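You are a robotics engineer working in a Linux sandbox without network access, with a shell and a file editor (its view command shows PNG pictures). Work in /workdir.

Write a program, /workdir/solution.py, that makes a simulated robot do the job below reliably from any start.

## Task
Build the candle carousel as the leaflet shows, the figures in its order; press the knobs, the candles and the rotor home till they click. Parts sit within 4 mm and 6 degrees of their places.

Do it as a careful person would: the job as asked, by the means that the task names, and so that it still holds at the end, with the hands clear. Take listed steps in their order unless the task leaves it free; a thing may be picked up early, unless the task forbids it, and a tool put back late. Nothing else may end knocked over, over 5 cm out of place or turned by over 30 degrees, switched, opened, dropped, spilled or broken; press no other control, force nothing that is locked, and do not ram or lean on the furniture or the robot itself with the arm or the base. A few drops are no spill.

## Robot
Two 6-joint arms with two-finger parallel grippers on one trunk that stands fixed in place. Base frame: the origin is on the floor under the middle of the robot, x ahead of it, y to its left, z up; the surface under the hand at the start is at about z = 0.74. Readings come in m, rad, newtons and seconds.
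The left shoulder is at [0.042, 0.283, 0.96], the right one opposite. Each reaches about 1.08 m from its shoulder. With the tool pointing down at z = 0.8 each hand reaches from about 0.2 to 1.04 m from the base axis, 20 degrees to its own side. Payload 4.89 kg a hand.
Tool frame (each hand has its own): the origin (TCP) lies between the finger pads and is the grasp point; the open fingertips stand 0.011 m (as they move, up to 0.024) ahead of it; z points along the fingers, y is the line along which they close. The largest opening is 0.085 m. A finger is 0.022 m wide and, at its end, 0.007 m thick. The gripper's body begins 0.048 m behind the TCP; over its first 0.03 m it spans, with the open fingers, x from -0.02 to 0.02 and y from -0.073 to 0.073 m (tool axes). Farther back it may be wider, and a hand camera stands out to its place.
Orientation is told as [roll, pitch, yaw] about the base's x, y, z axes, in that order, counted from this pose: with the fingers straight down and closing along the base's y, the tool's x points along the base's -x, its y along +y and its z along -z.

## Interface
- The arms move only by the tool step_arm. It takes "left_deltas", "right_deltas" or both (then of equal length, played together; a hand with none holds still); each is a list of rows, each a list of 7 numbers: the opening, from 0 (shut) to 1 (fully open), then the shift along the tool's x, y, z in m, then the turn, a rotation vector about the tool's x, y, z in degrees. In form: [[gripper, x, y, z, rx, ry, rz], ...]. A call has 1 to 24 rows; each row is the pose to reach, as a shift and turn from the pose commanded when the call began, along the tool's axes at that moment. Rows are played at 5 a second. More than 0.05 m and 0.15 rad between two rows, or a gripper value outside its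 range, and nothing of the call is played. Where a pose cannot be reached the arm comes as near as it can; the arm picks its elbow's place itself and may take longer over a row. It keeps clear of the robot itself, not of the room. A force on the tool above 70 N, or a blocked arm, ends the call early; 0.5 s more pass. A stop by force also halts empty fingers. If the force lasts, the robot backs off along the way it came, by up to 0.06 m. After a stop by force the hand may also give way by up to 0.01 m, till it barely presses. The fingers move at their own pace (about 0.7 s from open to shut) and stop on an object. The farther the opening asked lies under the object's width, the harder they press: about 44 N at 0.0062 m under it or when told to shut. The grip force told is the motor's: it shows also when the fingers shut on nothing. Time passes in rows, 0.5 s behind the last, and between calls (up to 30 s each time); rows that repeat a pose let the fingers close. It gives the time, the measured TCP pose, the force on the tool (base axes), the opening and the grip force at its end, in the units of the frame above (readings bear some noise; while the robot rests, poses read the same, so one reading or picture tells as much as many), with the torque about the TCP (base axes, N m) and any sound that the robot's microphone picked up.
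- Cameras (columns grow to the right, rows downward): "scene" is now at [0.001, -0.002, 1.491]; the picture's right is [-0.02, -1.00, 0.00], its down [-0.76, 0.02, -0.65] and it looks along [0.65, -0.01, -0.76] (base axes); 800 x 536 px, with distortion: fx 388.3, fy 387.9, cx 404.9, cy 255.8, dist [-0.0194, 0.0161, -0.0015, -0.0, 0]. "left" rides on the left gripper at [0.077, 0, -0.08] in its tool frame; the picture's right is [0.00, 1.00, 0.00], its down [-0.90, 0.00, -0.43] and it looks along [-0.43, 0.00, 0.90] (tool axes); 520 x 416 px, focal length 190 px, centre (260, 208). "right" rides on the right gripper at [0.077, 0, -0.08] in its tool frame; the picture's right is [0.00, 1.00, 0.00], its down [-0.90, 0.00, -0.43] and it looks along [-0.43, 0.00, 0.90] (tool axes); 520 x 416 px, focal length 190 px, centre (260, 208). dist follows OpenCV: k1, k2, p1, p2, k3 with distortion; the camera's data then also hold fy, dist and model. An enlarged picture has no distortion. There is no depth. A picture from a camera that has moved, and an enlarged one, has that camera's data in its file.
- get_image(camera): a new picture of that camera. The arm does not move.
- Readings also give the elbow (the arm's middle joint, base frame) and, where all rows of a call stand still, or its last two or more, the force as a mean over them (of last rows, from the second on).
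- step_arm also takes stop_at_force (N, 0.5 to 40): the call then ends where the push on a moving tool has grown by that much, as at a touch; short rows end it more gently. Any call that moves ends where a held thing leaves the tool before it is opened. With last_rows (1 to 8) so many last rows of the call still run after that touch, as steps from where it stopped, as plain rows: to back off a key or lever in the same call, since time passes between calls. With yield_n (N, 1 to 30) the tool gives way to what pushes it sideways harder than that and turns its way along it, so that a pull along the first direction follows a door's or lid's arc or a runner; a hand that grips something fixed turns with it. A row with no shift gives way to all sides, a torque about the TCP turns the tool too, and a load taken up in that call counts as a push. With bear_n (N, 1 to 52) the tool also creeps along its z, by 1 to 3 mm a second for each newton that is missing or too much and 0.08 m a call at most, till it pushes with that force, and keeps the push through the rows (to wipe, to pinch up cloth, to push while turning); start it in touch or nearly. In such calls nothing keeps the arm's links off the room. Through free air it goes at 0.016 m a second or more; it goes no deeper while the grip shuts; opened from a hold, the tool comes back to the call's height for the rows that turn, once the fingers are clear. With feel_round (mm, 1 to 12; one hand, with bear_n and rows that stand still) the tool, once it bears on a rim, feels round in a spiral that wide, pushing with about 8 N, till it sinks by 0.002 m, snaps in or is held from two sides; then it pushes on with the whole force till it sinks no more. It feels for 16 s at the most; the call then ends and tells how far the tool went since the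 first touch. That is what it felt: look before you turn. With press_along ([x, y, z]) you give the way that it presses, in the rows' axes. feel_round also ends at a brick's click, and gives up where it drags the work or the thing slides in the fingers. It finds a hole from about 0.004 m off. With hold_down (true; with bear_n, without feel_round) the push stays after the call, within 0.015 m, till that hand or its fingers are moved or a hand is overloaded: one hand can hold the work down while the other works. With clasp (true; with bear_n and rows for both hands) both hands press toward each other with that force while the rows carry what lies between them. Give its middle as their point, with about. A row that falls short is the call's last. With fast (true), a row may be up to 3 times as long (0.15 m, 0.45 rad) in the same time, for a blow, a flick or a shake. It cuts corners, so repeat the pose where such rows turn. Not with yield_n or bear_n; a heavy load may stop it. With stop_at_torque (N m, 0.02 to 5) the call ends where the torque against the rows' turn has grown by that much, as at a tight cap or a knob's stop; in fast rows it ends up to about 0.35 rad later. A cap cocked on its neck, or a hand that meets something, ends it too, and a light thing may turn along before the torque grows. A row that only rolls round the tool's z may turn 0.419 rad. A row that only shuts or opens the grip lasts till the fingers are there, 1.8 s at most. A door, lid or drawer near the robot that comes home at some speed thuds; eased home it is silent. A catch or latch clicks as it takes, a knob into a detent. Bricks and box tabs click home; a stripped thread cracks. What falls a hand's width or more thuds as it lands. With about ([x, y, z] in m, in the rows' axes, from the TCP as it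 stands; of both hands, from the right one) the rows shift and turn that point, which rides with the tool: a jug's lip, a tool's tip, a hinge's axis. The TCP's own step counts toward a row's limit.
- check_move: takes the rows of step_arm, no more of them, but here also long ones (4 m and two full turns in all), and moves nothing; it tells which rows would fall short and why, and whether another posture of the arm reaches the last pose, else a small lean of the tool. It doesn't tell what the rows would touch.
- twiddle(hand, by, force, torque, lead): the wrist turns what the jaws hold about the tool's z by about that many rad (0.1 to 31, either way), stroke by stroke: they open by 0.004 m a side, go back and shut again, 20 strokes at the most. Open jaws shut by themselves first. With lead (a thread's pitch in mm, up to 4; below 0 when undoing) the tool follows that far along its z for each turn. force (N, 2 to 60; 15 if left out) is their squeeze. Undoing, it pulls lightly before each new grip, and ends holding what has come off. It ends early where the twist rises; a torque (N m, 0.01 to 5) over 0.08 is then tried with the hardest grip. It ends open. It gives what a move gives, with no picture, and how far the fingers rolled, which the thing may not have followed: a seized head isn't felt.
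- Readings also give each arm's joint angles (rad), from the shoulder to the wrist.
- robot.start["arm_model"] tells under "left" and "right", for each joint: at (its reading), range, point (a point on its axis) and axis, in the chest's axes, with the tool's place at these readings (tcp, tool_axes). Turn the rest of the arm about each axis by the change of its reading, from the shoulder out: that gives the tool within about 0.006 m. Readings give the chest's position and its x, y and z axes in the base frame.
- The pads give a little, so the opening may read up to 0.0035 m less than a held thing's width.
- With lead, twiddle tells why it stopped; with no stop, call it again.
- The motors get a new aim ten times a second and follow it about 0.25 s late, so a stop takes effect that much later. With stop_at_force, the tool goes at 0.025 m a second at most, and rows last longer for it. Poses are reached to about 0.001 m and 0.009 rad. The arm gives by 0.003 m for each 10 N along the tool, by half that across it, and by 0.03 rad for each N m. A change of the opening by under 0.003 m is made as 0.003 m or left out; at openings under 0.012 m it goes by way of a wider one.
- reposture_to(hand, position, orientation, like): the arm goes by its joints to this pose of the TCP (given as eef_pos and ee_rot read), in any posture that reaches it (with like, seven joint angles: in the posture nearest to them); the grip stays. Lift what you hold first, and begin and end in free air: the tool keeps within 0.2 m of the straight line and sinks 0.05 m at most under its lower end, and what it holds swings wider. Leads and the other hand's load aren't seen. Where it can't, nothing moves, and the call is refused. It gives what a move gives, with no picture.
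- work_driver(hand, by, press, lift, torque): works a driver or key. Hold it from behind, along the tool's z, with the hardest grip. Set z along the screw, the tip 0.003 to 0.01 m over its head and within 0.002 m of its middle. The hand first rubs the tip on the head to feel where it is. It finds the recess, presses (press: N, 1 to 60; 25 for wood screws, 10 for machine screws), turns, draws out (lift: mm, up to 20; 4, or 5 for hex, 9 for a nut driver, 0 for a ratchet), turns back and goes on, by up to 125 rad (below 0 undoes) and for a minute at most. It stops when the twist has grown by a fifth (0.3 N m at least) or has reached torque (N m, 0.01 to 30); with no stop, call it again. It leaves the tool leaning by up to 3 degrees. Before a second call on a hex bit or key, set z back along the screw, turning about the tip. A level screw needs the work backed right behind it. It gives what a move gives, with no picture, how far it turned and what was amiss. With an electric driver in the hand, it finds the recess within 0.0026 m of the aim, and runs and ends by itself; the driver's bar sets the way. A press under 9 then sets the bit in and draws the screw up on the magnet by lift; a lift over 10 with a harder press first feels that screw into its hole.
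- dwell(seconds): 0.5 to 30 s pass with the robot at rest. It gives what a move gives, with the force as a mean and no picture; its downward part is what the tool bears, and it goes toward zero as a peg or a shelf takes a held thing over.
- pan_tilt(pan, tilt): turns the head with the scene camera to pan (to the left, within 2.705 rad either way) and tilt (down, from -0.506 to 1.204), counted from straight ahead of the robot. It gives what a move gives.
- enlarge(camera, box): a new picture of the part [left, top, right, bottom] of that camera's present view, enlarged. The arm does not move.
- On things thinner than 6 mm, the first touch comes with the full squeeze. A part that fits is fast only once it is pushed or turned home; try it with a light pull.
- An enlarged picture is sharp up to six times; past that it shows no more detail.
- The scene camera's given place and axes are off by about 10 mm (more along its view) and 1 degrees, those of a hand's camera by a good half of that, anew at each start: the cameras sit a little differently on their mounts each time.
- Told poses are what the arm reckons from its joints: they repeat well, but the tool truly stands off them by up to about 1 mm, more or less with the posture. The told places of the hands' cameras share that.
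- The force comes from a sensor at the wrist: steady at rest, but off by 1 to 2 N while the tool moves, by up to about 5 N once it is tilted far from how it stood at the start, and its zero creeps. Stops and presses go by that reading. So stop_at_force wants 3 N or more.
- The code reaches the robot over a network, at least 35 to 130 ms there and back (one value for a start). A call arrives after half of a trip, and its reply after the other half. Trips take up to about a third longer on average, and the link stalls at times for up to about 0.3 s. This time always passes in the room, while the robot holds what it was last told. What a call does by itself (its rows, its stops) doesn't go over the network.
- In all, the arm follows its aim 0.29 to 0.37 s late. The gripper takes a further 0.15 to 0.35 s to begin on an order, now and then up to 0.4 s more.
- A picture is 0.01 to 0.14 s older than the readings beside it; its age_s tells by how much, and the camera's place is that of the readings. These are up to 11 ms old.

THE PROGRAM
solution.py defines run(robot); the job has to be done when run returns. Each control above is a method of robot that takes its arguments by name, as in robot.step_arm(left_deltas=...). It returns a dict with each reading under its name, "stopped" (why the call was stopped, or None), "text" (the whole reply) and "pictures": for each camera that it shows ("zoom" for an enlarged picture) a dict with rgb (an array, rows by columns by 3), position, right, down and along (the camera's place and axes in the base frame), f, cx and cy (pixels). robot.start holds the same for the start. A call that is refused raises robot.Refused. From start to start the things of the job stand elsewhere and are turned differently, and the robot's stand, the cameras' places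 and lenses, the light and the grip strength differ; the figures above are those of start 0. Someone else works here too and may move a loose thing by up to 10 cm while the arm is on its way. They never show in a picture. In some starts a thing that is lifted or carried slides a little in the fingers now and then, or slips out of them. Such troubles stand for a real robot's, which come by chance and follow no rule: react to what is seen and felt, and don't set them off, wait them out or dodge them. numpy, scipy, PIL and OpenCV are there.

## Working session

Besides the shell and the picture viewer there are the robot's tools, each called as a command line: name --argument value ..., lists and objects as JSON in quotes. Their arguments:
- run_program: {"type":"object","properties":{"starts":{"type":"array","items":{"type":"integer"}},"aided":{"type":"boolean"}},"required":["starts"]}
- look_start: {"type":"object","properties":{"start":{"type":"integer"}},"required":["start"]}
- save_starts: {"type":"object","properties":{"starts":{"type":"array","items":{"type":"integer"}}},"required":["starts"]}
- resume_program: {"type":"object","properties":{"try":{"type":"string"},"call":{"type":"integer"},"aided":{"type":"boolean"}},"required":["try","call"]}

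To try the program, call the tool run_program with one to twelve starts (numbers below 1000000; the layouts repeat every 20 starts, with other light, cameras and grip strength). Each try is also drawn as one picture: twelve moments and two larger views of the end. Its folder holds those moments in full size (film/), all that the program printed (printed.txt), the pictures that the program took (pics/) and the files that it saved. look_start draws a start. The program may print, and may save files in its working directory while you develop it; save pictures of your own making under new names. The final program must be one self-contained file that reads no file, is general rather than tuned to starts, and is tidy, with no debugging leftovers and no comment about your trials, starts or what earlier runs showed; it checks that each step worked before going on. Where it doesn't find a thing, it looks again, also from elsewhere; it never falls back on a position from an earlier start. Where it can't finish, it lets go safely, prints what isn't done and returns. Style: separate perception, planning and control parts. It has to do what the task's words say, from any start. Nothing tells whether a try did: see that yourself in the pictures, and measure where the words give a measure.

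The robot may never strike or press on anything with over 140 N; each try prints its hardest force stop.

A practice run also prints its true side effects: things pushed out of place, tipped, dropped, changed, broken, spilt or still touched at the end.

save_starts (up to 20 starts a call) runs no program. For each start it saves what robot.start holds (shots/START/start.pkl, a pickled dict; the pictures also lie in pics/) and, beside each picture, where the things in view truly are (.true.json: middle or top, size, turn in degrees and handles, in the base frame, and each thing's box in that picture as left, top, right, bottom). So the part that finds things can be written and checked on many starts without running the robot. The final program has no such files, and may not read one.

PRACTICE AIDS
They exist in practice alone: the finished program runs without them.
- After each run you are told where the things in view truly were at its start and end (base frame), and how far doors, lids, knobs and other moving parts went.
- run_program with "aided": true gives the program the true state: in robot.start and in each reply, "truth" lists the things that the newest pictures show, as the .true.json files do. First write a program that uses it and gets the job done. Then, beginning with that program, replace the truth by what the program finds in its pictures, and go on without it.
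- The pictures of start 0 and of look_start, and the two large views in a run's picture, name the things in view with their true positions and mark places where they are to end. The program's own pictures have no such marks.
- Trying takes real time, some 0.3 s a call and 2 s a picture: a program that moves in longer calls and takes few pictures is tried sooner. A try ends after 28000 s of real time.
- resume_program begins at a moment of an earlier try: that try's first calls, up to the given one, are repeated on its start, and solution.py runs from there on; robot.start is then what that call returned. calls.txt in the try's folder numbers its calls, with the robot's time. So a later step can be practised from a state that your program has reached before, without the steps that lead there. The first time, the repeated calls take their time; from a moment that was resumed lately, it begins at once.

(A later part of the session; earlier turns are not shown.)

```bash
cd /workdir; cat src/arm.py src/parts.py src/leaflet.py; cat tmp/dev.py
```

```text
from planner import *
# ======================================================================================
# Control, part 1: one arm.
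# ======================================================================================

FULL_OPENING = 0.085
ROWS_PER_CALL = 24
SIDE_GIVE = 0.2 * MM
MOST_JOLTS = 3


class Trouble(Exception):
    """Something did not go as planned, so that the step has to be tried anew; `part` is a loose part to look for."""

    def __init__(self, message, part=None):
        super().__init__(message)
        self.part = part


class Slip(Trouble):
    """A part has left the fingers."""


class Arm:
    """Plays paths, keeps track of the commanded pose (`aim`) and of what it holds, and takes pictures.

    target: the pose at which it is about to take or put in a part; failed_at: the targets at which that failed;
    misses: the failures since it took its load; jolts: the calls in a row that an overload has ended.
    """

    def __init__(self, robot, name):
        self.robot, self.name = robot, name
        self.clicked, self.bias, self.pictures, self.jolts = False, np.zeros(3), 0, 0
        self.read(robot.start)
        self.aim, self.opening = self.pose, FULL_OPENING
        self.kinematics = Kinematics(robot.start["arm_model"][name], np.array(robot.start["chest position"]))
        self.camera = Camera(robot.start["pictures"][name], self.pose)
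        self.load = self.load_width = self.taken_from = None
        self.parked, self.target, self.failed_at, self.misses = False, None, [], 0

    @property
    def effort(self):
        return 0.3 * self.parked

    @property
    def carried(self):
        """The load where it is now."""
        return Thing(self.load.kind, self.pose @ self.load.pose)

    def read(self, reply):
        axes = Rotation.from_euler("xyz", reply[f"{self.name}_ee_rot"]).as_matrix() @ tool_axes(0)
        self.pose = make_pose(reply[f"{self.name}_eef_pos"] + self.bias, axes)
        self.force = np.array(reply[f"{self.name}_wrist_force"])
        self.width = reply[f"{self.name}_width"]
        for sound in re.findall(r"snap|click|pop", str(reply.get("heard"))):
            self.clicked = sound != "pop"

    def deltas(self, poses):
        steps = [inverse(self.aim) @ pose for pose in poses]
        rows = [[self.opening / FULL_OPENING, *step[:3, 3], *turn_vector(step[:3, :3]) / DEG] for step in steps]
        return {f"{self.name}_deltas": np.array(rows).tolist()}

    def play(self, poses, **options):
        """Plays one row for each pose, as far as they are within reach; tells whether all of them ran."""
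        if self.jolts >= MOST_JOLTS:
            raise Trouble(f"the {self.name} arm is stuck")
        rows = self.within_reach(poses)
        for first in range(0, len(rows), ROWS_PER_CALL):
            chunk = rows[first:first + ROWS_PER_CALL]
            try:
                reply = self.robot.step_arm(**self.deltas(chunk), **options)
            except self.robot.Refused as refusal:
                raise Trouble(f"a move was refused ({refusal})") from refusal
            self.read(reply)
            felt = reply["stopped"] and "as much as was asked" in reply["stopped"]
            self.aim = self.got_to(chunk[-1]) if felt else self.pose if reply["stopped"] else chunk[-1]
            if self.load and (self.width < 0.45 * self.load_width or "left the tool" in str(reply["stopped"])):
                part, self.load = self.carried, None
                raise Slip(f"the {part.kind.name} slipped out of the fingers", part)
            self.jolts = self.jolts + 1 if reply["stopped"] and not felt else 0
            if reply["stopped"]:
                return False
        return len(rows) == len(poses)

    def within_reach(self, poses):
        reaches = self.kinematics.reaches
        return list(itertools.takewhile(reaches, poses)) if reaches(self.aim) else poses

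    def got_to(self, end):
        """The pose on the way from the aim to `end` that the tool has come to."""
        run = (end - self.aim)[:3, 3]
        return between(self.aim, end, (self.pose - self.aim)[:3, 3] @ run / max(run @ run, 1e-12))

    def move(self, *corners, stride=0.04):
        """Moves through free air and comes to rest."""
        poses = rows_along([self.aim, *corners], stride) + [corners[-1]]
        if len(self.within_reach(poses)) < len(poses):
            raise Trouble("a move is out of reach")
        arrived = self.play(poses)
        miss = np.linalg.norm((self.pose - self.aim)[:3, 3])
        self.aim = between(self.aim, self.pose, 0.25 if miss < 2 * MM else 1.0)
        if not arrived or miss > 5 * MM:
            raise Trouble("the arm did not arrive")

    def feel(self, goal, stride, force):
        """Moves straight toward a pose till something pushes back; tells whether it got there."""
        before, way = self.force, unit((goal - self.aim)[:3, 3])
        arrived = self.play(rows_along([self.aim, goal], stride, stride / 0.1), stop_at_force=force)
        return arrived and (before - self.force) @ way < force / 2

    def steady(self, goal, point):
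        """Nudges the tool so that a point that rides with it comes nearer to where the goal has it."""
        for _ in range(2):
            miss = transform(goal, point) - transform(self.pose, point)
            if np.hypot(*miss[:2]) > 0.45 * MM:
                self.play([shifted(self.aim, 0.8 * miss * (1, 1, 0.5))])

    def sink(self, way, limit):
        """Goes this far in small steps, giving way to side forces; tells whether it did so against less than `limit`."""
        before, end, along = self.force, self.pose[:3, 3] + way, unit(way)
        for _ in range(12):
            push = self.force - before
            if -push @ along > limit:
                break
            if (end - self.pose[:3, 3]) @ along < 0.7 * MM:
                return True
            side = push - (push @ along) * along
            self.play([shifted(self.aim, along * min(1.5 * MM, way @ along) + side * SIDE_GIVE * (np.linalg.norm(side) > 1))])
        return False

    def set_fingers(self, opening):
        self.opening = opening
        self.play([self.aim])

    def view(self, box, through_load=False):
        """An enlarged picture. The told places of tool and camera differ by a fixed bias, which is averaged out here."""
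        picture = self.robot.enlarge(camera=self.name, box=box)["pictures"]["zoom"]
        view = View(picture, self.camera, self.width, None if through_load else self.load)
        self.pictures += 1
        change = (view.tool - self.pose)[:3, 3] / self.pictures
        self.bias, self.pose, self.aim = self.bias + change, shifted(self.pose, change), shifted(self.aim, change)
        return view

    def look_at(self, points, room, through_load=False):
        return self.view(self.camera.box_around(self.pose, points, room), through_load)
from shapes import *
# ======================================================================================
# The kit: shapes and colours of its parts (mm, origin under the middle of the foot).
# ======================================================================================


@dataclass(eq=False)
class Kind:
    """A sort of thing.

    marks: (colour, points in mm); margins: (colour, points that lack it); symmetry: how often it repeats
    in a turn, 0 if it is round; wheel: round as a whole, so that only details show how it is turned;
    telltale: where the two ends look alike, the height of the spot that marks the top and the radius around it.
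    """
    name: str
    solids: list
    marks: list
    margins: tuple = ()
    symmetry: int = 0
    wheel: bool = False
    telltale: tuple = ()

    def __post_init__(self):
        self.cloud = np.vstack([solid.surface(max(4 * MM, solid.reach / 25)) for solid in self.solids])
        self.radius = np.hypot(*self.cloud[:, :2].T).max()
        self.height = self.cloud[:, 2].max()
        self.middle = UP * self.height / 2
        self.length = max(self.height, 2 * self.radius)
        self.hull = Block(self.cloud.min(axis=0) / MM, self.cloud.max(axis=0) / MM)
        self.colour, self.core = (self.marks[0][0], self.marks[0][1].mean(axis=0) * MM) if self.marks else ("white", None)


def circle(radius, height, count=8, phase=0.0):
    angle = phase + np.arange(count) * 2 * np.pi / count
    return np.c_[radius * np.cos(angle), radius * np.sin(angle), np.full(count, float(height))]


def column(radius, *heights):
    return np.vstack([circle(radius, height, 6) for height in heights])


def patch(xs, ys, height):
    return np.array([(x, y, height) for x in xs for y in ys], float)


def tube(outer, inner, low, high, at=(0, 0)):
    return Lathe([(outer, low), (outer, high)], [(outer, high), (inner, high)], (inner, low, high), at)


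def blade(angle):
    pitch = about_z(angle) @ turn([BLADE_PITCH, 0, 0])
    corners = np.array([(13, -4.2, 0), (70, -16, 0), (76, 0, 0), (70, 16, 0), (13, 4.2, 0)]) * MM
    return Vane(corners @ pitch.T + UP * 12 * MM, 1.5 * MM)


BLADE_PITCH = 28 * DEG
SOCKET_PLACES = np.array([(74, 0), (-74, 0)])
CUP_PLACES = np.array([(52.7, 62.8), (-52.7, 62.8), (-52.7, -62.8), (52.7, -62.8)])
PEG_PLACES = circle(36, 0, 3, 30 * DEG)[:, :2]
RACK_FLOOR = 5
RACK_PLACES = {"spindle": [(0, 0)], "post": [(-69, 0), (69, 0)],
               "candle": [(-69, 51.5), (-23, 51.5), (23, 51.5), (69, 51.5)]}

BASE = Kind(
    "base",
    [Lathe([(99.8, 0), (99.8, 14.7), (96, 18.4)], [(96, 18.4)]), tube(14.45, 10.95, 18.4, 24.5),
     *(tube(11.3, 6.3, 18.4, 31.8, place) for place in SOCKET_PLACES),
     *(tube(10.8, 7.65, 18.4, 31.1, place) for place in CUP_PLACES)],
    [("walnut", np.vstack([circle(35, 18), circle(58, 18, 12), circle(94, 18, 16)]))],
    ("walnut", circle(116, 10, 16)), symmetry=2, wheel=True)
BEARING = Kind(
    "bearing",
    [Lathe([(9, 0), (10, 1), (10, 17), (9, 18)], [(4.85, 18)], (4.0, 5, 18))],
    [("white", column(6.5, 6, 15))], ("white", np.vstack([circle(17, 9), circle(4, 34, 4)])), telltale=(18, 7))
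SPINDLE = Kind(
    "spindle",
    [Lathe([(1.2, 0), (3, 2), (3, 174), (2, 175)], [(2, 175)]), Lathe([(8, 15), (8, 21)], [(8, 21)])],
    [("brass", circle(5.5, 18)), ("white", column(1, 45, 70, 95, 120, 145, 168)[::3])], ("brass", circle(15, 18)))
TURNTABLE = Kind(
    "turntable",
    [Lathe([(51.9, 0), (51.9, 5.2), (51.3, 6)], [(51.3, 6)]), tube(8.8, 3.8, 6, 24),
     *(Lathe([(2.9, 6), (2.9, 15), (2, 16)], [(2, 16)], at=place) for place in PEG_PLACES)],
    [("pale", np.vstack([circle(25, 6), circle(46, 6, 16)]))], ("pale", circle(61, 3, 16)), symmetry=3, wheel=True)
PEG = Kind("peg", [Lathe([(2.9, 0), (2.9, 9), (2, 10)], [(2.9, 0), (2, 10)])], [])
GNOME = Kind(
    "gnome",
    [Lathe([(10.8, 0), (11.9, 1), (11.8, 12.5), (8, 28), (6.3, 30), (7.4, 32), (7.5, 36.5), (5.8, 40), (0.9, 52)],
           [(6.3, 30), (5.8, 40)])],
    [("red", np.vstack([column(8, 5, 14), column(1.5, 44)]))], ("red", circle(19, 10)))
SNOWMAN = Kind(
    "snowman",
    [Lathe([(10.2, 0), (12, 3), (12, 15), (7.4, 22.7), (9, 27.3), (8.8, 32), (7, 37), (8.9, 37), (8.9, 38.6),
            (6, 38.6), (6, 47)], [(6, 47)])],
    [("white", column(9, 5, 12)), ("black", column(3, 43))], ("white", circle(19, 10)))
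FIR = Kind(
    "fir",
    [Lathe([(11, 0), (11.9, 1), (11.9, 11.2), (8.4, 21.2), (10.4, 21.9), (5.6, 34.4), (7.4, 34.9), (0.9, 52)])],
    [("green", np.vstack([column(8, 5, 14), column(3, 28), column(1.5, 42)]))], ("green", circle(19, 10)))
POST = Kind(
    "post",
    [Lathe([(5, 0), (6, 1), (6, 14), (7.8, 14), (8.9, 19.5), (6.9, 26), (8.3, 47), (8.1, 75), (7.8, 98), (6.6, 115),
            (8.4, 123), (7.4, 126), (3.95, 126), (3.95, 147), (3, 148)], [(3, 148)])],
    [("beech", np.vstack([column(3, 5, 35, 60, 85, 118), column(1, 143)]))],
    ("beech", np.vstack([circle(15, 35), circle(15, 110), circle(3, -8, 4), circle(3, 156, 4)])))
CROSSBAR = Kind(
    "crossbar",
    [Block((-88, -12, 0), (88, 12, 10)),
     *(Lathe([(radius, 9.9), (radius, 10)], [(radius, 10)], at=(x, 0))
       for x, radius in ((-74, 4.8), (0, 4.4), (74, 4.8)))],
    [("walnut", patch((-83, -55, -20, 20, 55, 83), (-7, 7), 8))],
    ("walnut", np.vstack([patch((-70, -25, 25, 70), (-22, 22), 5), patch((-97, 97), (-5, 5), 5)])), symmetry=2)
KNOB = Kind(
    "knob",
    [Lathe([(8, 0), (9, 1), (9, 15), (6.5, 20), (2, 25)], [(4.5, 0)], (4, 0, 13))],
    [("red", np.vstack([column(6, 4, 13), column(1.5, 21)]))],
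    ("red", np.vstack([circle(15, 8), circle(12, 23), circle(4, -7, 4), circle(3, 32, 4)])))
CANDLE = Kind(
    "candle",
    [Lathe([(6, 0), (7, 1), (7, 63), (4, 66)], [(4, 66)])],
    [("red", column(3.5, 5, 22, 40, 59))],
    ("red", np.vstack([circle(14, 22), circle(14, 52), circle(3, -7, 4), circle(3, 74, 4)])), telltale=(70, 3))
ROTOR = Kind(
    "rotor",
    [Lathe([(13, 0), (14, 1), (14, 20), (7.9, 22), (7.9, 38), (4, 42)], [(14, 20), (4, 42), (3.6, 0)], (3.4, 0, 15)),
     *(blade(k * np.pi / 4) for k in range(8))],
    [("walnut", np.vstack([column(9, 18), column(4, 34)]))], ("walnut", circle(30, 14, 16)), symmetry=8, wheel=True)
RACK = Kind(
    "rack",
    [Block((-90, -20, 0), (90, 72, 20))],
    [("pale", patch((-82, -45, 0, 45, 82), (-13, 25, 66), 20)),
     ("red", np.array([(x, y, z) for x, y in RACK_PLACES["candle"] for z in (35, 60)]))],
    ("pale", np.vstack([patch((-60, 0, 60), (-32, 84), 10), patch((-102, 102), (0, 50), 10)])), symmetry=1)

# The room that the spindle may lean into as long as no crossbar holds it, and that which the figures go round in.
SWAY = Kind("sway", [Lathe([(5, 30), (19, 175)])], [])
ROUND = Kind("round", [Lathe([(48, 6), (48, 21), (45, 44), (42, 53), (37, 58)])], [])

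# A leaflet stand: a plate, and a sheet that leans back along x from the plate's front edge.
STAND_PLATE = Block((-95, -210, 0), (95, 210, 3))
STAND_SHEET = Block((-2, -210, 0), (2, 210, 299), make_pose((-95 * MM, 0, 4 * MM), turn([0, 30 * DEG, 0])))
STAND = Kind("leaflet stand", [STAND_PLATE, STAND_SHEET], [], symmetry=1)

CAMERA_PLACE = np.array([0.077, 0, -0.08])
CAMERA_BLOCKS = [Block((63, -17, -118), (102, 17, -80)), Block((30, -7, -128), (70, 7, -100))]


def finger_reach(opening):
    """How far the fingertips stand ahead of the TCP: they swing on 57 mm links."""
    sine = (opening / 2 - 5.3 * MM) / (57.15 * MM)
    return 24 * MM - 57.15 * MM * (0.9957 - np.sqrt(1 - sine ** 2))


@functools.lru_cache(64)
def hand_blocks(opening):
    """The gripper as (block, wanted extra room) in the tool frame."""
    half, tip = opening / 2 / MM, finger_reach(opening) / MM
    knuckle = 66 + 7 * opening / 0.085
    blocks = [(Block((-20, -41, -96), (20, 41, -47)), 3 * MM),
              (Block((-55, -17, -120), (-30, 17, -79)), 4 * MM),
              *((block, 5 * MM) for block in CAMERA_BLOCKS)]
    for side in (-1, 1):
        blocks += [(Block((-11, side * half, tip - 38), (11, side * (half + 7.5), tip)), 0.0),
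                   (Block((-11, side * (half + 6), tip - 42), (11, side * (half + 13.5), tip - 6)), 0.0),
                   (Block((-18, side * (half + 1), -60), (18, side * (half + 37), tip - 41)), 2 * MM),
                   (Block((-15, side * 30, -96), (15, side * knuckle, tip - 66)), 3 * MM)]
    return blocks
from parts import *
# ======================================================================================
# The leaflet's steps, in their order.
# ======================================================================================


@dataclass(eq=False)
class Step:
    """One part going onto its host (an earlier step; None for the base).

    place: where its foot ends in the host's frame, and depth: how far it slides to get there (mm).
    """
    kind: Kind
    host: "Step"
    place: tuple
    depth: float
    clicks: bool = False


BEARING_STEP = Step(BEARING, None, (0, 0, 18.4), 6.1)
SPINDLE_STEP = Step(SPINDLE, BEARING_STEP, (0, 0, 5), 13)
TURNTABLE_STEP = Step(TURNTABLE, SPINDLE_STEP, (0, 0, 22), 153)
FIGURE_STEPS = [Step(kind, TURNTABLE_STEP, (*PEG_PLACES[peg], 6), 10) for kind, peg in ((GNOME, 1), (SNOWMAN, 0), (FIR, 2))]
POST_STEPS = [Step(POST, None, (*place, 18.4), 13.4) for place in SOCKET_PLACES]
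CROSSBAR_STEP = Step(CROSSBAR, None, (0, 0, 144.4), 22)
KNOB_STEPS = [Step(KNOB, post, (0, 0, 136), 12, clicks=True) for post in POST_STEPS]
CANDLE_STEPS = [Step(CANDLE, None, (*place, 18.4), 12.7, clicks=True) for place in CUP_PLACES]
ROTOR_STEP = Step(ROTOR, SPINDLE_STEP, (0, 0, 163), 12, clicks=True)

LEAFLET = [BEARING_STEP, SPINDLE_STEP, TURNTABLE_STEP, *FIGURE_STEPS, *POST_STEPS, CROSSBAR_STEP,
           *KNOB_STEPS, *CANDLE_STEPS, ROTOR_STEP]
# ---- development footer (never in the final file)
import pickle, sys, time, traceback, io
np.set_printoptions(precision=1,suppress=True,linewidth=200)
DEV=dict(resume=None,stop=None,verbose=True)
KINDS={k.name:k for k in list(globals().values()) if isinstance(k,Kind)}
class Proxy:
    def __init__(s,robot,n=0): s._r=robot; s.n=n; s.start=robot.start; s.Refused=robot.Refused; s.log=[]; s.last=None; s.pics={}
    def __getattr__(s,name):
        f=getattr(s._r,name)
        def call(**kw):
            r=f(**kw); s.n+=1; s.last=r
            for p in r.get('pictures',{}).values(): p['n']=s.n; s.pics[s.n]=cv2.imencode('.jpg',p['rgb'][...,::-1],[cv2.IMWRITE_JPEG_QUALITY,98,cv2.IMWRITE_JPEG_SAMPLING_FACTOR,cv2.IMWRITE_JPEG_SAMPLING_FACTOR_444])[1]
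            s.log.append((s.n,name,kw,{k:({c:{a:b for a,b in p.items() if a!='rgb'} for c,p in v.items()} if k=='pictures' else v) for k,v in r.items()}))
            if name not in('enlarge','get_image'):
                odd=[l for l in r['text'].split('\n') if not l.startswith(('t:','left_','right_','chest','head pan','left joints','right joints'))]
                odd=[l for l in odd if 'by as much as was asked' not in l and not l.startswith(('hardest press','stops so far'))]
                if odd: say('  !',' | '.join(odd)[:400])
            return r
        return call
PX=[None]; FITS=[]
def say(*a): print('[%d]'%PX[0].n,*a)
class P_(pickle.Pickler):
    def persistent_id(s,o):
        if isinstance(o,Proxy): return 'robot'
        if isinstance(o,Kind): return 'k'+o.name
        if isinstance(o,Step): return 's%d'%LEAFLET.index(o)
        if isinstance(o,type) and globals().get(o.__name__) is o: return 'c'+o.__name__
class U_(pickle.Unpickler):
    def persistent_load(s,p): return PX[0] if p=='robot' else KINDS[p[1:]] if p[0]=='k' else LEAFLET[int(p[1:])] if p[0]=='s' else globals()[p[1:]]
def dvec(a,b): return np.r_[(b[:3,3]-a[:3,3])*1000,turn_vector(b[:3,:3]@a[:3,:3].T)/DEG]
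def eul(T):
    a=Rotation.from_matrix(T[:3,:3]@tool_axes(0)).as_euler('ZXY')/DEG; return '%.0f/%.0f/%.0f'%(a[0],-a[2],a[1])
_vinit=View.__init__
def vinit(s,picture,camera,opening,load=None):
    _vinit(s,picture,camera,opening,load); s.rec=dict(n=picture.get('n'),pic={k:v for k,v in picture.items() if k!='rgb'},opening=opening,load=load and (load.kind.name,load.pose))
View.__init__=vinit
def vrec(v): return dict(v.rec,mount=v.camera.mount,corr=v.camera.correction.copy(),tone=v.camera.table_tone)
_fit=fit
def fit(thing,views,freedom,start=None,slack=1.5*MM,others=()):
    r=_fit(thing,views,freedom,start,slack,others); who=sys._getframe(1).f_code.co_name
    if who=='measure_seated': thing=sys._getframe(1).f_locals['part']
    if len(views)<15 and who!='recalibrate' and sys._getframe(2).f_code.co_name!='<genexpr>':
        FITS.append(dict(n=PX[0].n,who=who,kind=thing.kind.name,prior=thing.pose,start=start,pose=r.pose,q=r.quality,freedom=freedom,slack=slack,views=[vrec(v) for v in views],others=[(o.kind.name,o.pose) for o in others]))
        if DEV['verbose']: say('  fit#%d'%(len(FITS)-1),who,thing.kind.name,'q%.2f'%r.quality,dvec(thing.pose,r.pose))
    return r
_cal=calibrate
def calibrate(views,base,*a):
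    r=_cal(views,base,*a); camera=views[0].camera
    if len(views)<10:
        FITS.append(dict(n=PX[0].n,who='cal',kind='base',prior=base.pose,pose=r.pose,q=r.quality,views=[vrec(v) for v in views],others=[]))
        say('  cal',len(views),'q%.2f'%r.quality,dvec(base.pose,r.pose),dvec(np.eye(4),camera.correction))
    return r
def wrap_method(cls,name,before=None,after=None):
    f=getattr(cls,name)
    def g(s,*a,**k):
        if before: before(s,*a,**k)
        r=f(s,*a,**k)
        if after: after(s,r,*a,**k)
        return r
    setattr(cls,name,g)
def where(s): return (inverse(W[0].scene.base.pose)@s.carried.pose)[:3,3]*1000
wrap_method(Arm,'sink',after=lambda s,r,*a:say('  sink',r,'F',s.force,'part',where(s)))
def after_play(s,r,poses,**o):
    if DEV['verbose'] and s.load and (o.get('stop_at_force')==6 or not r) or sys._getframe(2).f_code.co_name=='press':
        h=vis(s.pose)
        if s.load and W[0].scene: h=(inverse(W[0].scene.base.pose)@s.carried.pose)[:3,3]*1000
        say('  play',len(poses),o.get('stop_at_force',''),r,'F',s.force,'w%.1f'%(s.width*1000),'err',dvec(s.aim,s.pose)[:3],'part',h)
wrap_method(Arm,'play',after=after_play)
wrap_method(Builder,'plan',after=lambda s,r,part,*a:r and say(' plan',part.kind.name,r.arm.name,'pick',eul(part.pose@r.grasp.pick),'place',eul(r.goal@r.grasp.hold),'cost %.1f'%r.cost,'' if r.to_seat else 'STAGING'))
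class Halt(BaseException): pass
def before_build(s,step):
    i=LEAFLET.index(step); say('STEP',i,step.kind.name,'t=%.0f'%PX[0].last['t'] if PX[0].last and 't' in PX[0].last else '')
    with open('state_%d.pkl'%i,'wb') as f: P_(f).dump((PX[0].n,s))
    if DEV['stop']==i: raise Halt
wrap_method(Builder,'build',before=before_build,after=lambda s,r,step:step in s.scene.built and say(' built',step.kind.name,dvec(np.eye(4),inverse(s.scene.seat(step))@s.scene.built[step].pose)[:3],'lean %.1f'%(lean_of(s.scene.built[step].pose)/DEG)))
W=[None]
def after_watch(s,r,arm,step,*a):
    T=s.scene.built[step.host].pose; out=unit(T[:3,:3]@(np.array(step.place)*(1,1,0))); d=((arm.carried.pose if arm.load else s.scene.seat(step))-s.scene.seat(step))[:3,3]*1000
    say('  peg tipped %.1f'%(r*1000),'fig out/on/up',np.array([d@out,d@np.cross(T[:3,2],out),d@T[:3,2]-10]),'lean %.1f'%(lean_of(T)/DEG),'z %.1f'%(vis(T)[2]))
wrap_method(Builder,'watch_peg',after=after_watch)
_open=Scene.open_steps.fget
Scene.open_steps=property(lambda s:[x for x in _open(s) if DEV.get('only') is None or LEAFLET.index(x) in DEV['only']])
def vis(T): return (inverse(W[0].scene.base.pose)@T)[:3,3]*1000
wrap_method(Scene,'is_home',after=lambda s,r,step:say('  home' if r else '  NOT HOME',step.kind.name,dvec(np.eye(4),inverse(s.seat(step))@s.built[step].pose)))
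wrap_method(Scene,'undo',before=lambda s,step:say('  UNDO',step.kind.name))
wrap_method(Builder,'press_from_above',after=lambda s,r,step:say('  TOP PRESS',step.kind.name,r.clicked))
NREC=[0]
def before_recover(s,trouble):
    NREC[0]+=1
    with open('state_r%d.pkl'%NREC[0],'wb') as f: P_(f).dump((PX[0].n,s))
    if NREC[0]>DEV.get('maxrec',99): raise Halt
def after_recover(s,r,trouble):
    say(' recovered; loose:','WANTED' if s.scene.wanted and not s.working_arm.load else '',[k.name for k in s.scene.wanted])
    if DEV.get('halt_lost') and s.scene.wanted and not s.working_arm.load: raise Halt
wrap_method(Job,'recover',before=before_recover,after=after_recover)
STOCK=[]
def before_stock(s,views,*a):
    STOCK.append(1)
    with open('stock_%d.pkl'%len(STOCK),'wb') as f: P_(f).dump((PX[0].n,(s,[vrec(v) for v in views])))
wrap_method(Scene,'take_stock',before=before_stock)
def after_confirm(s,r,part,views):
    new=[t for t in s.loose if t.kind is part.kind and np.linalg.norm(t.middle-part.middle)<.02]
    say('  CONFIRM',part.kind.name,len(views),(part.middle*1000).round(),'lean %.0f q%.2f'%(lean_of(part.pose)/DEG,part.quality),'->',[((t.middle*1000).round().tolist(),round(lean_of(t.pose)/DEG),round(float(t.quality),2)) for t in new])
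    with open('confirm_%d.pkl'%PX[0].n,'wb') as f: P_(f).dump((PX[0].n,(s,part,[vrec(v) for v in views])))
wrap_method(Scene,'confirm',after=after_confirm)
wrap_method(Builder,'__init__',after=lambda s,r,*a:W.__setitem__(0,s))
SLIP={}; RNG=[None]; NSLIP=Counter()
def after_grip(s,r,arm,part,grasp):
    k=part.kind.name; SLIP.pop(arm,None)
    if RNG[0].random()<DEV.get('slip',0) and k in DEV.get('slip_kinds',[k]) and NSLIP[k]<DEV.get('slip_max',1)*sum(x.kind is part.kind for x in LEAFLET):
        SLIP[arm]=int(RNG[0].integers(*DEV.get('slip_rows',(3,15)))); NSLIP[k]+=1
wrap_method(Builder,'grip',after=after_grip)
_play=Arm.play
def play(s,poses,**o):
    if s.load and s in SLIP:
        k=SLIP[s]
        if k>=len(poses): SLIP[s]-=len(poses)
        else:
            del SLIP[s]; d=s.deltas(poses[:k+3])
            for row in d[s.name+'_deltas'][k:]: row[0]=min(1,(s.width+.008)/FULL_OPENING)
            s.read(s.robot.step_arm(**d)); s.aim=s.pose; part,s.load=s.carried,None
            say('  FORCED SLIP',part.kind.name,(part.middle*1000).round())
            raise Slip(f"the {part.kind.name} slipped out of the fingers",part)
    return _play(s,poses,**o)
Arm.play=play
_run=run
def run(robot):
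    PX[0]=px=Proxy(robot); t0=time.time(); out=sys.stdout; sys.stdout=buf=io.StringIO()
    RNG[0]=np.random.default_rng(int(robot.start['pictures']['scene']['rgb'].sum())+DEV.get('seed',0))
    try:
        if DEV.get('exp'): DEV['exp'](px)
        elif DEV['resume']:
            d,i=DEV['resume']; px.n,w=U_(open('/workdir/runs/%s/state_%d.pkl'%(d,i),'rb')).load(); W[0]=w
            w.work(); w.finish()
        else: _run(px)
    except Halt: pass
    except Exception:
        print('Error',traceback.format_exc()[-DEV.get('tb',300):]); P_(open('state_err.pkl','wb')).dump((px.n,W[0]))
    if PX[0].last: print('END t=%.0f'%max(e[3].get('t',0) for e in px.log), 'open',[x.kind.name for x in W[0].scene.open_steps] if W[0].scene else None)
    sys.stdout=out; print(''.join(l for l in buf.getvalue().splitlines(True) if any(w in l for w in DEV.get('keys',('!','Trouble','Error','Not done','NOT'))))[-700:]); open('full.txt','w').write(buf.getvalue())
    print('real %.0f s, cpu %.0f, calls %d, pics %d'%(time.time()-t0,time.process_time(),px.n,len(px.pics)))
    pickle.dump(dict(log=px.log,pics=px.pics,fits=FITS,start={k:v for k,v in px.start.items() if k!='pictures'}),open('log.pkl','wb'))
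def peek(arm,tag):
    if not DEV.get('peek') or not arm.load or arm.load.kind.name not in DEV['peek'] or abs(arm.pose[2,2])>.8: return
    px=PX[0]; p=px.start['pictures']['scene']; T=told_pose(p); foot=arm.carried.pose[:3,3]
    l=transform(inverse(T),foot+UP*.02); u,v=l[:2]/l[2]*p['f']+(p['cx'],p['cy'])
    r=px._r.enlarge(camera='scene',box=[int(u-66),int(v-44),int(u+67),int(v+45)]); px.n+=1
    cv2.imwrite('peek_%d.jpg'%px.n,r['pictures']['zoom']['rgb'][...,::-1])
    tr=[t for t in r.get('truth',[]) if arm.load.kind.name in str(t) or 'bearing' in str(t)]
    say('  PEEK',tag,'model mid',(arm.carried.middle*1000).round(1),'foot',(foot*1000).round(1),str(tr)[:600])
wrap_method(Arm,'sink',before=lambda s,*a:peek(s,'hover'),after=lambda s,r,*a:peek(s,'sunk'))
```

run_program --starts '[54,55,56,57,58,59,60,61]'

```text
start 54: the program ran to its end; ended at 1329 s after 969 calls; force stops 0; side effects: none; picture: runs/041_start54/film.png
truly, at the start (base frame, m): carousel base middle [0.566, -0.091, 0.756], turned -20.0 degrees; spindle bearing middle [0.394, -0.377, 0.749], turned 154.0 degrees; carousel spindle middle [0.727, -0.341, 0.832], turned 88.0 degrees; carousel turntable middle [0.576, 0.201, 0.752], turned -77.0 degrees; wooden fir middle [0.784, -0.417, 0.766], turned -171.0 degrees; wooden snowman middle [0.541, -0.31, 0.763], turned 60.0 degrees; wooden gnome middle [0.461, -0.321, 0.766], turned -165.0 degrees; carousel post middle [0.729, -0.272, 0.819], turned 88.0 degrees; carousel post middle [0.724, -0.41, 0.819], turned 88.0 degrees; carousel crossbar middle [0.764, -0.067, 0.745], turned -91.0 degrees; post knob middle [0.856, -0.331, 0.749], turned 152.0 degrees; post knob middle [0.617, -0.274, 0.749], turned -102.0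 degrees; carousel rotor middle [0.73, 0.135, 0.761], turned 90.0 degrees; carousel candle middle [0.677, -0.27, 0.778], turned 88.0 degrees; carousel candle middle [0.676, -0.316, 0.778], turned 88.0 degrees; carousel candle middle [0.674, -0.362, 0.778], turned 88.0 degrees
truly, at the end (base frame, m): carousel base middle [0.566, -0.091, 0.756], turned -20.0 degrees; carousel spindle middle [0.565, -0.091, 0.85], turned 77.0 degrees; carousel turntable middle [0.566, -0.09, 0.796], turned -113.0 degrees; wooden fir middle [0.57, -0.127, 0.816], turned 169.0 degrees; wooden snowman middle [0.594, -0.068, 0.815], turned 78.0 degrees; wooden gnome middle [0.532, -0.076, 0.817], turned -118.0 degrees; carousel post middle [0.636, -0.117, 0.832], turned 85.0 degrees; carousel post middle [0.497, -0.065, 0.832], turned 84.0 degrees; carousel crossbar middle [0.566, -0.091, 0.888], turned -20.0 degrees; post knob middle [0.636, -0.117, 0.906], turned -49.0 degrees; post knob middle [0.497, -0.065, 0.906], turned -170.0 degrees; carousel rotor middle [0.564, -0.093, 0.947], turned 70.0 degrees; carousel candle middle [0.539, -0.014, 0.791], turned 85.0 degrees; carousel candle middle [0.638, -0.05, 0.791], turned 84.0 degrees; carousel candle middle [0.594, -0.168, 0.791], turned 84.0 degrees; carousel candle middle [0.495, -0.131, 0.791], turned 115.0 degrees
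Trouble: the turntable slipped out of the fingers.
Trouble: the turntable is not where it was.
Trouble: there is no room to look.
END t=1329 open []

real 2325 s, cpu 121, calls 969, pics 350

start 55: the program ran to its end; ended at 1007 s after 780 calls; force stops 0; side effects: none; picture: runs/041_start55/film.png
truly, at the start (base frame, m): carousel base middle [0.615, 0.072, 0.756], turned -83.0 degrees; spindle bearing middle [0.412, -0.149, 0.749], turned 57.0 degrees; carousel spindle middle [0.72, -0.194, 0.832], turned 74.0 degrees; carousel turntable middle [0.422, 0.19, 0.752], turned 169.0 degrees; wooden fir middle [0.471, -0.024, 0.766], turned -31.0 degrees; wooden snowman middle [0.516, -0.145, 0.763], turned -135.0 degrees; wooden gnome middle [0.848, -0.218, 0.766], turned -38.0 degrees; carousel post middle [0.739, -0.127, 0.819], turned 74.0 degrees; carousel post middle [0.701, -0.26, 0.819], turned 74.0 degrees; carousel crossbar middle [0.761, 0.043, 0.745], turned -90.0 degrees; post knob middle [0.531, -0.071, 0.749], turned -152.0 degrees; post knob middle [0.426, -0.104, 0.749], turned -142.0 degrees; carousel rotor middle [0.68, 0.319, 0.761], turned 65.0 degrees; carousel candle middle [0.689, -0.113, 0.778], turned 74.0 degrees; carousel candle middle [0.676, -0.157, 0.778], turned 74.0 degrees; carousel candle middle [0.663, -0.201, 0.778], turned 74.0 degrees
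truly, at the end (base frame, m): carousel base middle [0.615, 0.072, 0.756], turned -83.0 degrees; spindle bearing middle [0.615, 0.072, 0.767], turned 60.0 degrees; carousel spindle middle [0.614, 0.071, 0.85], turned 82.0 degrees; carousel turntable middle [0.615, 0.071, 0.796], turned 158.0 degrees; wooden fir middle [0.636, 0.043, 0.817], turned -9.0 degrees; wooden snowman middle [0.628, 0.104, 0.815], turned -142.0 degrees; wooden gnome middle [0.579, 0.066, 0.816], turned -106.0 degrees; carousel post middle [0.623, -0.001, 0.832], turned 81.0 degrees; carousel post middle [0.606, 0.146, 0.832], turned 67.0 degrees; carousel crossbar middle [0.614, 0.072, 0.888], turned -84.0 degrees; post knob middle [0.606, 0.146, 0.906], turned 51.0 degrees; post knob middle [0.623, -0.001, 0.906], turned -54.0 degrees; carousel rotor middle [0.612, 0.07, 0.947], turned 52.0 degrees; carousel candle middle [0.671, 0.132, 0.791], turned 97.0 degrees; carousel candle middle [0.683, 0.027, 0.791], turned 81.0 degrees; carousel candle middle [0.558, 0.013, 0.791], turned 81.0 degrees
[768]   NOT HOME rotor [ -2.    2.3   0.2  -0.2  -1.3 -89.7]
END t=1007 open []

real 1804 s, cpu 94, calls 780, pics 292

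start 56: the program ran to its end; ended at 964 s after 751 calls; force stops 0; side effects: none; picture: runs/041_start56/film.png
truly, at the start (base frame, m): carousel base middle [0.629, -0.038, 0.756], turned -4.0 degrees; spindle bearing middle [0.847, -0.389, 0.749], turned 171.0 degrees; carousel spindle middle [0.738, -0.258, 0.832], turned 103.0 degrees; carousel turntable middle [0.449, 0.181, 0.752], turned 43.0 degrees; wooden fir middle [0.449, -0.292, 0.766], turned -22.0 degrees; wooden snowman middle [0.594, -0.27, 0.763], turned 47.0 degrees; wooden gnome middle [0.436, -0.125, 0.766], turned 104.0 degrees; carousel post middle [0.722, -0.191, 0.819], turned 103.0 degrees; carousel post middle [0.754, -0.326, 0.819], turned 103.0 degrees; carousel crossbar middle [0.784, -0.049, 0.745], turned 92.0 degrees; post knob middle [0.5, -0.294, 0.749], turned -117.0 degrees; post knob middle [0.484, -0.079, 0.749], turned -33.0 degrees; carousel rotor middle [0.65, 0.191, 0.761], turned 121.0 degrees; carousel candle middle [0.672, -0.203, 0.778], turned 103.0 degrees; carousel candle middle [0.682, -0.248, 0.778], turned 103.0 degrees; carousel candle middle [0.693, -0.293, 0.778], turned 103.0 degrees
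truly, at the end (base frame, m): carousel base middle [0.629, -0.038, 0.756], turned -4.0 degrees; spindle bearing middle [0.629, -0.038, 0.767], turned 166.0 degrees; carousel spindle middle [0.629, -0.037, 0.85], turned 103.0 degrees; carousel turntable middle [0.629, -0.037, 0.796], turned 27.0 degrees; wooden fir middle [0.646, -0.069, 0.817], turned -11.0 degrees; wooden snowman middle [0.649, -0.006, 0.814], turned 10.0 degrees; wooden gnome middle [0.593, -0.036, 0.817], turned 96.0 degrees; carousel post middle [0.555, -0.033, 0.832], turned 101.0 degrees; carousel post middle [0.703, -0.043, 0.832], turned 102.0 degrees; carousel crossbar middle [0.629, -0.037, 0.888], turned -3.0 degrees; post knob middle [0.703, -0.042, 0.906], turned -36.0 degrees; post knob middle [0.555, -0.033, 0.906], turned 86.0 degrees; carousel rotor middle [0.63, -0.035, 0.947], turned 132.0 degrees; carousel candle middle [0.678, -0.104, 0.791], turned 89.0 degrees; carousel candle middle [0.572, -0.097, 0.791], turned 101.0 degrees; carousel candle middle [0.58, 0.028, 0.791], turned 131.0 degrees
END t=964 open []

real 1719 s, cpu 96, calls 751, pics 291

start 57: the program ran to its end; ended at 1260 s after 736 calls; force stops 0; side effects: none; picture: runs/041_start57/film.png
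truly, at the start (base frame, m): carousel base middle [0.699, -0.046, 0.756], turned -90.0 degrees; spindle bearing middle [0.563, -0.163, 0.749], turned 145.0 degrees; carousel spindle middle [0.873, -0.284, 0.832], turned 94.0 degrees; carousel turntable middle [0.565, 0.178, 0.752], turned 73.0 degrees; wooden fir middle [0.736, -0.343, 0.766], turned -65.0 degrees; wooden snowman middle [0.721, -0.271, 0.763], turned 76.0 degrees; wooden gnome middle [0.945, -0.331, 0.766], turned 16.0 degrees; carousel post middle [0.868, -0.215, 0.819], turned 94.0 degrees; carousel post middle [0.878, -0.353, 0.819], turned 94.0 degrees; carousel crossbar middle [0.862, -0.028, 0.745], turned -70.0 degrees; post knob middle [0.532, 0.002, 0.749], turned -52.0 degrees; post knob middle [0.623, -0.243, 0.749], turned 165.0 degrees; carousel rotor middle [0.728, 0.261, 0.761], turned -92.0 degrees; carousel candle middle [0.816, -0.219, 0.778], turned 94.0 degrees; carousel candle middle [0.82, -0.265, 0.778], turned 94.0 degrees; carousel candle middle [0.823, -0.311, 0.778], turned 94.0 degrees
truly, at the end (base frame, m): carousel base middle [0.699, -0.046, 0.756], turned -90.0 degrees; spindle bearing middle [0.698, -0.046, 0.767], turned 149.0 degrees; carousel spindle middle [0.692, -0.045, 0.85], turned 91.0 degrees; carousel turntable middle [0.696, -0.046, 0.797], turned 36.0 degrees; wooden fir middle [0.737, -0.344, 0.766], turned -66.0 degrees; wooden snowman middle [0.716, -0.336, 0.75], turned 70.0 degrees; wooden gnome middle [0.658, -0.049, 0.813], turned 92.0 degrees; carousel post middle [0.868, -0.215, 0.819], turned 94.0 degrees; carousel post middle [0.878, -0.353, 0.819], turned 94.0 degrees; carousel crossbar middle [0.862, -0.028, 0.745], turned -70.0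 degrees; post knob middle [0.532, 0.002, 0.749], turned -52.0 degrees; post knob middle [0.623, -0.243, 0.749], turned 165.0 degrees; carousel rotor middle [0.728, 0.261, 0.761], turned -92.0 degrees; carousel candle middle [0.816, -0.219, 0.778], turned 94.0 degrees; carousel candle middle [0.82, -0.265, 0.778], turned 94.0 degrees; carousel candle middle [0.823, -0.311, 0.778], turned 94.0 degrees
e: no snowman was found.
[472]  recovered; loose: WANTED ['snowman']
Trouble: no snowman was found.
[525]  recovered; loose: WANTED ['snowman']
Trouble: no snowman was found.
[578]  recovered; loose: WANTED ['snowman']
Trouble: no snowman was found.
[629]  recovered; loose: WANTED ['snowman']
Trouble: no snowman was found.
[682]  recovered; loose: WANTED ['snowman']
Trouble: no snowman was found.
[735]  recovered; loose: WANTED ['snowman']
Trouble: no snowman was found.
Not done: snowman, fir, post, post, crossbar, knob, knob, candle, candle, candle, candle, rotor.
END t=1260 open ['snowman', 'fir', 'post', 'post', 'crossbar', 'knob', 'knob', 'candle', 'candle', 'candle', 'candle', 'rotor']

real 1679 s, cpu 224, calls 736, pics 357

start 58: the program ran to its end; ended at 1268 s after 923 calls; force stops 0; side effects: none; picture: runs/041_start58/film.png
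truly, at the start (base frame, m): carousel base middle [0.604, 0.074, 0.756], turned -90.0 degrees; spindle bearing middle [0.581, -0.173, 0.749], turned -145.0 degrees; carousel spindle middle [0.763, -0.162, 0.832], turned 79.0 degrees; carousel turntable middle [0.502, 0.283, 0.752], turned -96.0 degrees; wooden fir middle [0.392, -0.002, 0.766], turned 161.0 degrees; wooden snowman middle [0.487, -0.179, 0.763], turned -154.0 degrees; wooden gnome middle [0.517, -0.058, 0.766], turned 78.0 degrees; carousel post middle [0.776, -0.094, 0.819], turned 79.0 degrees; carousel post middle [0.75, -0.23, 0.819], turned 79.0 degrees; carousel crossbar middle [0.767, 0.097, 0.745], turned -90.0 degrees; post knob middle [0.434, -0.245, 0.749], turned -174.0 degrees; post knob middle [0.462, 0.034, 0.749], turned -148.0 degrees; carousel rotor middle [0.689, 0.297, 0.761], turned 76.0 degrees; carousel candle middle [0.725, -0.084, 0.778], turned 79.0 degrees; carousel candle middle [0.716, -0.129, 0.778], turned 79.0 degrees; carousel candle middle [0.707, -0.174, 0.778], turned 79.0 degrees
truly, at the end (base frame, m): carousel base middle [0.604, 0.074, 0.756], turned -90.0 degrees; carousel spindle middle [0.604, 0.074, 0.85], turned 74.0 degrees; carousel turntable middle [0.604, 0.074, 0.796], turned 157.0 degrees; wooden fir middle [0.626, 0.045, 0.817], turned 56.0 degrees; wooden snowman middle [0.619, 0.107, 0.814], turned -154.0 degrees; wooden gnome middle [0.568, 0.07, 0.817], turned 138.0 degrees; carousel post middle [0.603, 0.0, 0.832], turned 75.0 degrees; carousel post middle [0.604, 0.147, 0.832], turned 75.0 degrees; carousel crossbar middle [0.603, 0.073, 0.888], turned -90.0 degrees; post knob middle [0.603, 0.0, 0.906], turned -46.0 degrees; post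 knob middle [0.604, 0.147, 0.906], turned 60.0 degrees; carousel rotor middle [0.605, 0.075, 0.947], turned 90.0 degrees; carousel candle middle [0.667, 0.126, 0.791], turned 105.0 degrees; carousel candle middle [0.666, 0.021, 0.791], turned 75.0 degrees; carousel candle middle [0.541, 0.021, 0.791], turned 0.0 degrees; carousel candle middle [0.541, 0.127, 0.791], turned 150.0 degrees
Trouble: the turntable is not where it was.
Trouble: the rotor is not where it was.
END t=1268 open []

real 2187 s, cpu 133, calls 923, pics 359

start 59: the program ran to its end; ended at 941 s after 771 calls; force stops 0; side effects: none; picture: runs/041_start59/film.png
truly, at the start (base frame, m): carousel base middle [0.668, -0.019, 0.756], turned -89.0 degrees; spindle bearing middle [0.643, -0.319, 0.749], turned 36.0 degrees; carousel spindle middle [0.82, -0.242, 0.832], turned 89.0 degrees; carousel turntable middle [0.478, 0.147, 0.752], turned 21.0 degrees; wooden fir middle [0.825, 0.018, 0.766], turned 2.0 degrees; wooden snowman middle [0.533, -0.24, 0.763], turned 161.0 degrees; wooden gnome middle [0.569, -0.151, 0.766], turned 13.0 degrees; carousel post middle [0.821, -0.173, 0.819], turned 89.0 degrees; carousel post middle [0.819, -0.311, 0.819], turned 89.0 degrees; carousel crossbar middle [0.484, -0.045, 0.745], turned 95.0 degrees; post knob middle [0.417, -0.254, 0.749], turned -8.0 degrees; post knob middle [0.592, -0.254, 0.749], turned 47.0 degrees; carousel rotor middle [0.746, 0.193, 0.761], turned 103.0 degrees; carousel candle middle [0.769, -0.172, 0.778], turned 89.0 degrees; carousel candle middle [0.769, -0.218, 0.778], turned 89.0 degrees; carousel candle middle [0.768, -0.264, 0.778], turned 89.0 degrees
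truly, at the end (base frame, m): carousel base middle [0.668, -0.019, 0.756], turned -89.0 degrees; spindle bearing middle [0.669, -0.019, 0.767], turned 41.0 degrees; carousel spindle middle [0.668, -0.018, 0.85], turned 90.0 degrees; carousel turntable middle [0.669, -0.019, 0.796], turned 34.0 degrees; wooden fir middle [0.688, -0.049, 0.818], turned 49.0 degrees; wooden snowman middle [0.685, 0.014, 0.814], turned 163.0 degrees; wooden gnome middle [0.632, -0.021, 0.816], turned 45.0 degrees; carousel post middle [0.67, -0.093, 0.832], turned 91.0 degrees; carousel post middle [0.666, 0.055, 0.832], turned 91.0 degrees; carousel crossbar middle [0.669, -0.018, 0.888], turned 91.0 degrees; post knob middle [0.67, -0.093, 0.906], turned 167.0 degrees; post knob middle [0.666, 0.055, 0.906], turned -163.0 degrees; carousel rotor middle [0.666, -0.016, 0.947], turned 91.0 degrees; carousel candle middle [0.73, 0.035, 0.791], turned 92.0 degrees; carousel candle middle [0.733, -0.07, 0.791], turned 92.0 degrees; carousel candle middle [0.607, -0.073, 0.791], turned 16.0 degrees
END t=941 open []

real 1728 s, cpu 88, calls 771, pics 295

start 60: the program ran to its end; ended at 1039 s after 821 calls; force stops 0; side effects: none; picture: runs/041_start60/film.png
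truly, at the start (base frame, m): carousel base middle [0.595, 0.048, 0.756], turned -180.0 degrees; spindle bearing middle [0.435, -0.036, 0.749], turned -100.0 degrees; carousel spindle middle [0.751, -0.215, 0.832], turned 96.0 degrees; carousel turntable middle [0.536, 0.242, 0.752], turned 62.0 degrees; wooden fir middle [0.525, -0.183, 0.766], turned -50.0 degrees; wooden snowman middle [0.454, -0.135, 0.763], turned 124.0 degrees; wooden gnome middle [0.405, -0.149, 0.766], turned 91.0 degrees; carousel post middle [0.744, -0.147, 0.819], turned 96.0 degrees; carousel post middle [0.758, -0.284, 0.819], turned 96.0 degrees; carousel crossbar middle [0.755, 0.056, 0.745], turned -93.0 degrees; post knob middle [0.434, -0.268, 0.749], turned -110.0 degrees; post knob middle [0.415, -0.074, 0.749], turned 171.0 degrees; carousel rotor middle [0.709, 0.251, 0.761], turned 86.0 degrees; carousel candle middle [0.692, -0.152, 0.778], turned 96.0 degrees; carousel candle middle [0.697, -0.198, 0.778], turned 96.0 degrees; carousel candle middle [0.701, -0.243, 0.778], turned 96.0 degrees
truly, at the end (base frame, m): carousel base middle [0.51, 0.075, 0.756], turned 180.0 degrees; spindle bearing middle [0.51, 0.075, 0.767], turned 3.0 degrees; carousel spindle middle [0.511, 0.075, 0.85], turned 91.0 degrees; carousel turntable middle [0.511, 0.074, 0.796], turned 36.0 degrees; wooden fir middle [0.533, 0.045, 0.817], turned -138.0 degrees; wooden snowman middle [0.526, 0.107, 0.814], turned 94.0 degrees; wooden gnome middle [0.476, 0.071, 0.817], turned 153.0 degrees; carousel post middle [0.436, 0.075, 0.832], turned 90.0 degrees; carousel post middle [0.585, 0.075, 0.832], turned 44.0 degrees; carousel crossbar middle [0.511, 0.075, 0.888], turned 180.0 degrees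; post knob middle [0.436, 0.075, 0.906], turned -120.0 degrees; post knob middle [0.585, 0.075, 0.906], turned -18.0 degrees; carousel rotor middle [0.513, 0.075, 0.947], turned 90.0 degrees; carousel candle middle [0.563, 0.012, 0.791], turned 120.0 degrees; carousel candle middle [0.458, 0.012, 0.791], turned 105.0 degrees; carousel candle middle [0.458, 0.138, 0.791], turned 104.0 degrees
Trouble: the base is not where it was.
END t=1039 open []

real 1932 s, cpu 95, calls 821, pics 315

start 61: the program ran to its end; ended at 1037 s after 789 calls; force stops 0; side effects: none; picture: runs/041_start61/film.png
truly, at the start (base frame, m): carousel base middle [0.423, 0.051, 0.756], turned 122.0 degrees; spindle bearing middle [0.652, -0.296, 0.749], turned -140.0 degrees; carousel spindle middle [0.672, -0.148, 0.832], turned 92.0 degrees; carousel turntable middle [0.489, 0.288, 0.752], turned -157.0 degrees; wooden fir middle [0.409, -0.14, 0.766], turned -166.0 degrees; wooden snowman middle [0.55, -0.278, 0.763], turned 140.0 degrees; wooden gnome middle [0.546, -0.177, 0.766], turned 55.0 degrees; carousel post middle [0.669, -0.079, 0.819], turned 92.0 degrees; carousel post middle [0.675, -0.217, 0.819], turned 92.0 degrees; carousel crossbar middle [0.684, 0.107, 0.745], turned -109.0 degrees; post knob middle [0.867, -0.204, 0.749], turned 33.0 degrees; post knob middle [0.776, -0.166, 0.749], turned 1.0 degrees; carousel rotor middle [0.672, 0.306, 0.761], turned 101.0 degrees; carousel candle middle [0.617, -0.081, 0.778], turned 92.0 degrees; carousel candle middle [0.619, -0.127, 0.778], turned 92.0 degrees; carousel candle middle [0.621, -0.173, 0.778], turned 92.0 degrees
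truly, at the end (base frame, m): carousel base middle [0.423, 0.051, 0.756], turned 122.0 degrees; carousel spindle middle [0.424, 0.053, 0.85], turned 91.0 degrees; carousel turntable middle [0.424, 0.052, 0.796], turned -90.0 degrees; wooden fir middle [0.442, 0.021, 0.818], turned -163.0 degrees; wooden snowman middle [0.442, 0.084, 0.814], turned 112.0 degrees; wooden gnome middle [0.388, 0.053, 0.817], turned 25.0 degrees; carousel post middle [0.463, -0.011, 0.832], turned 92.0 degrees; carousel post middle [0.384, 0.114, 0.832], turned 92.0 degrees; carousel crossbar middle [0.424, 0.052, 0.888], turned -57.0 degrees; post knob middle [0.384, 0.114, 0.906], turned 79.0 degrees; post knob middle [0.463, -0.011, 0.906], turned -58.0 degrees; carousel rotor middle [0.424, 0.055, 0.947], turned 123.0 degrees; carousel candle middle [0.448, 0.129, 0.791], turned 92.0 degrees; carousel candle middle [0.505, 0.04, 0.791], turned 107.0 degrees; carousel candle middle [0.398, -0.027, 0.791], turned 92.0 degrees; carousel candle middle [0.342, 0.062, 0.791], turned 153.0 degrees
END t=1037 open []

real 1786 s, cpu 102, calls 789, pics 300
```

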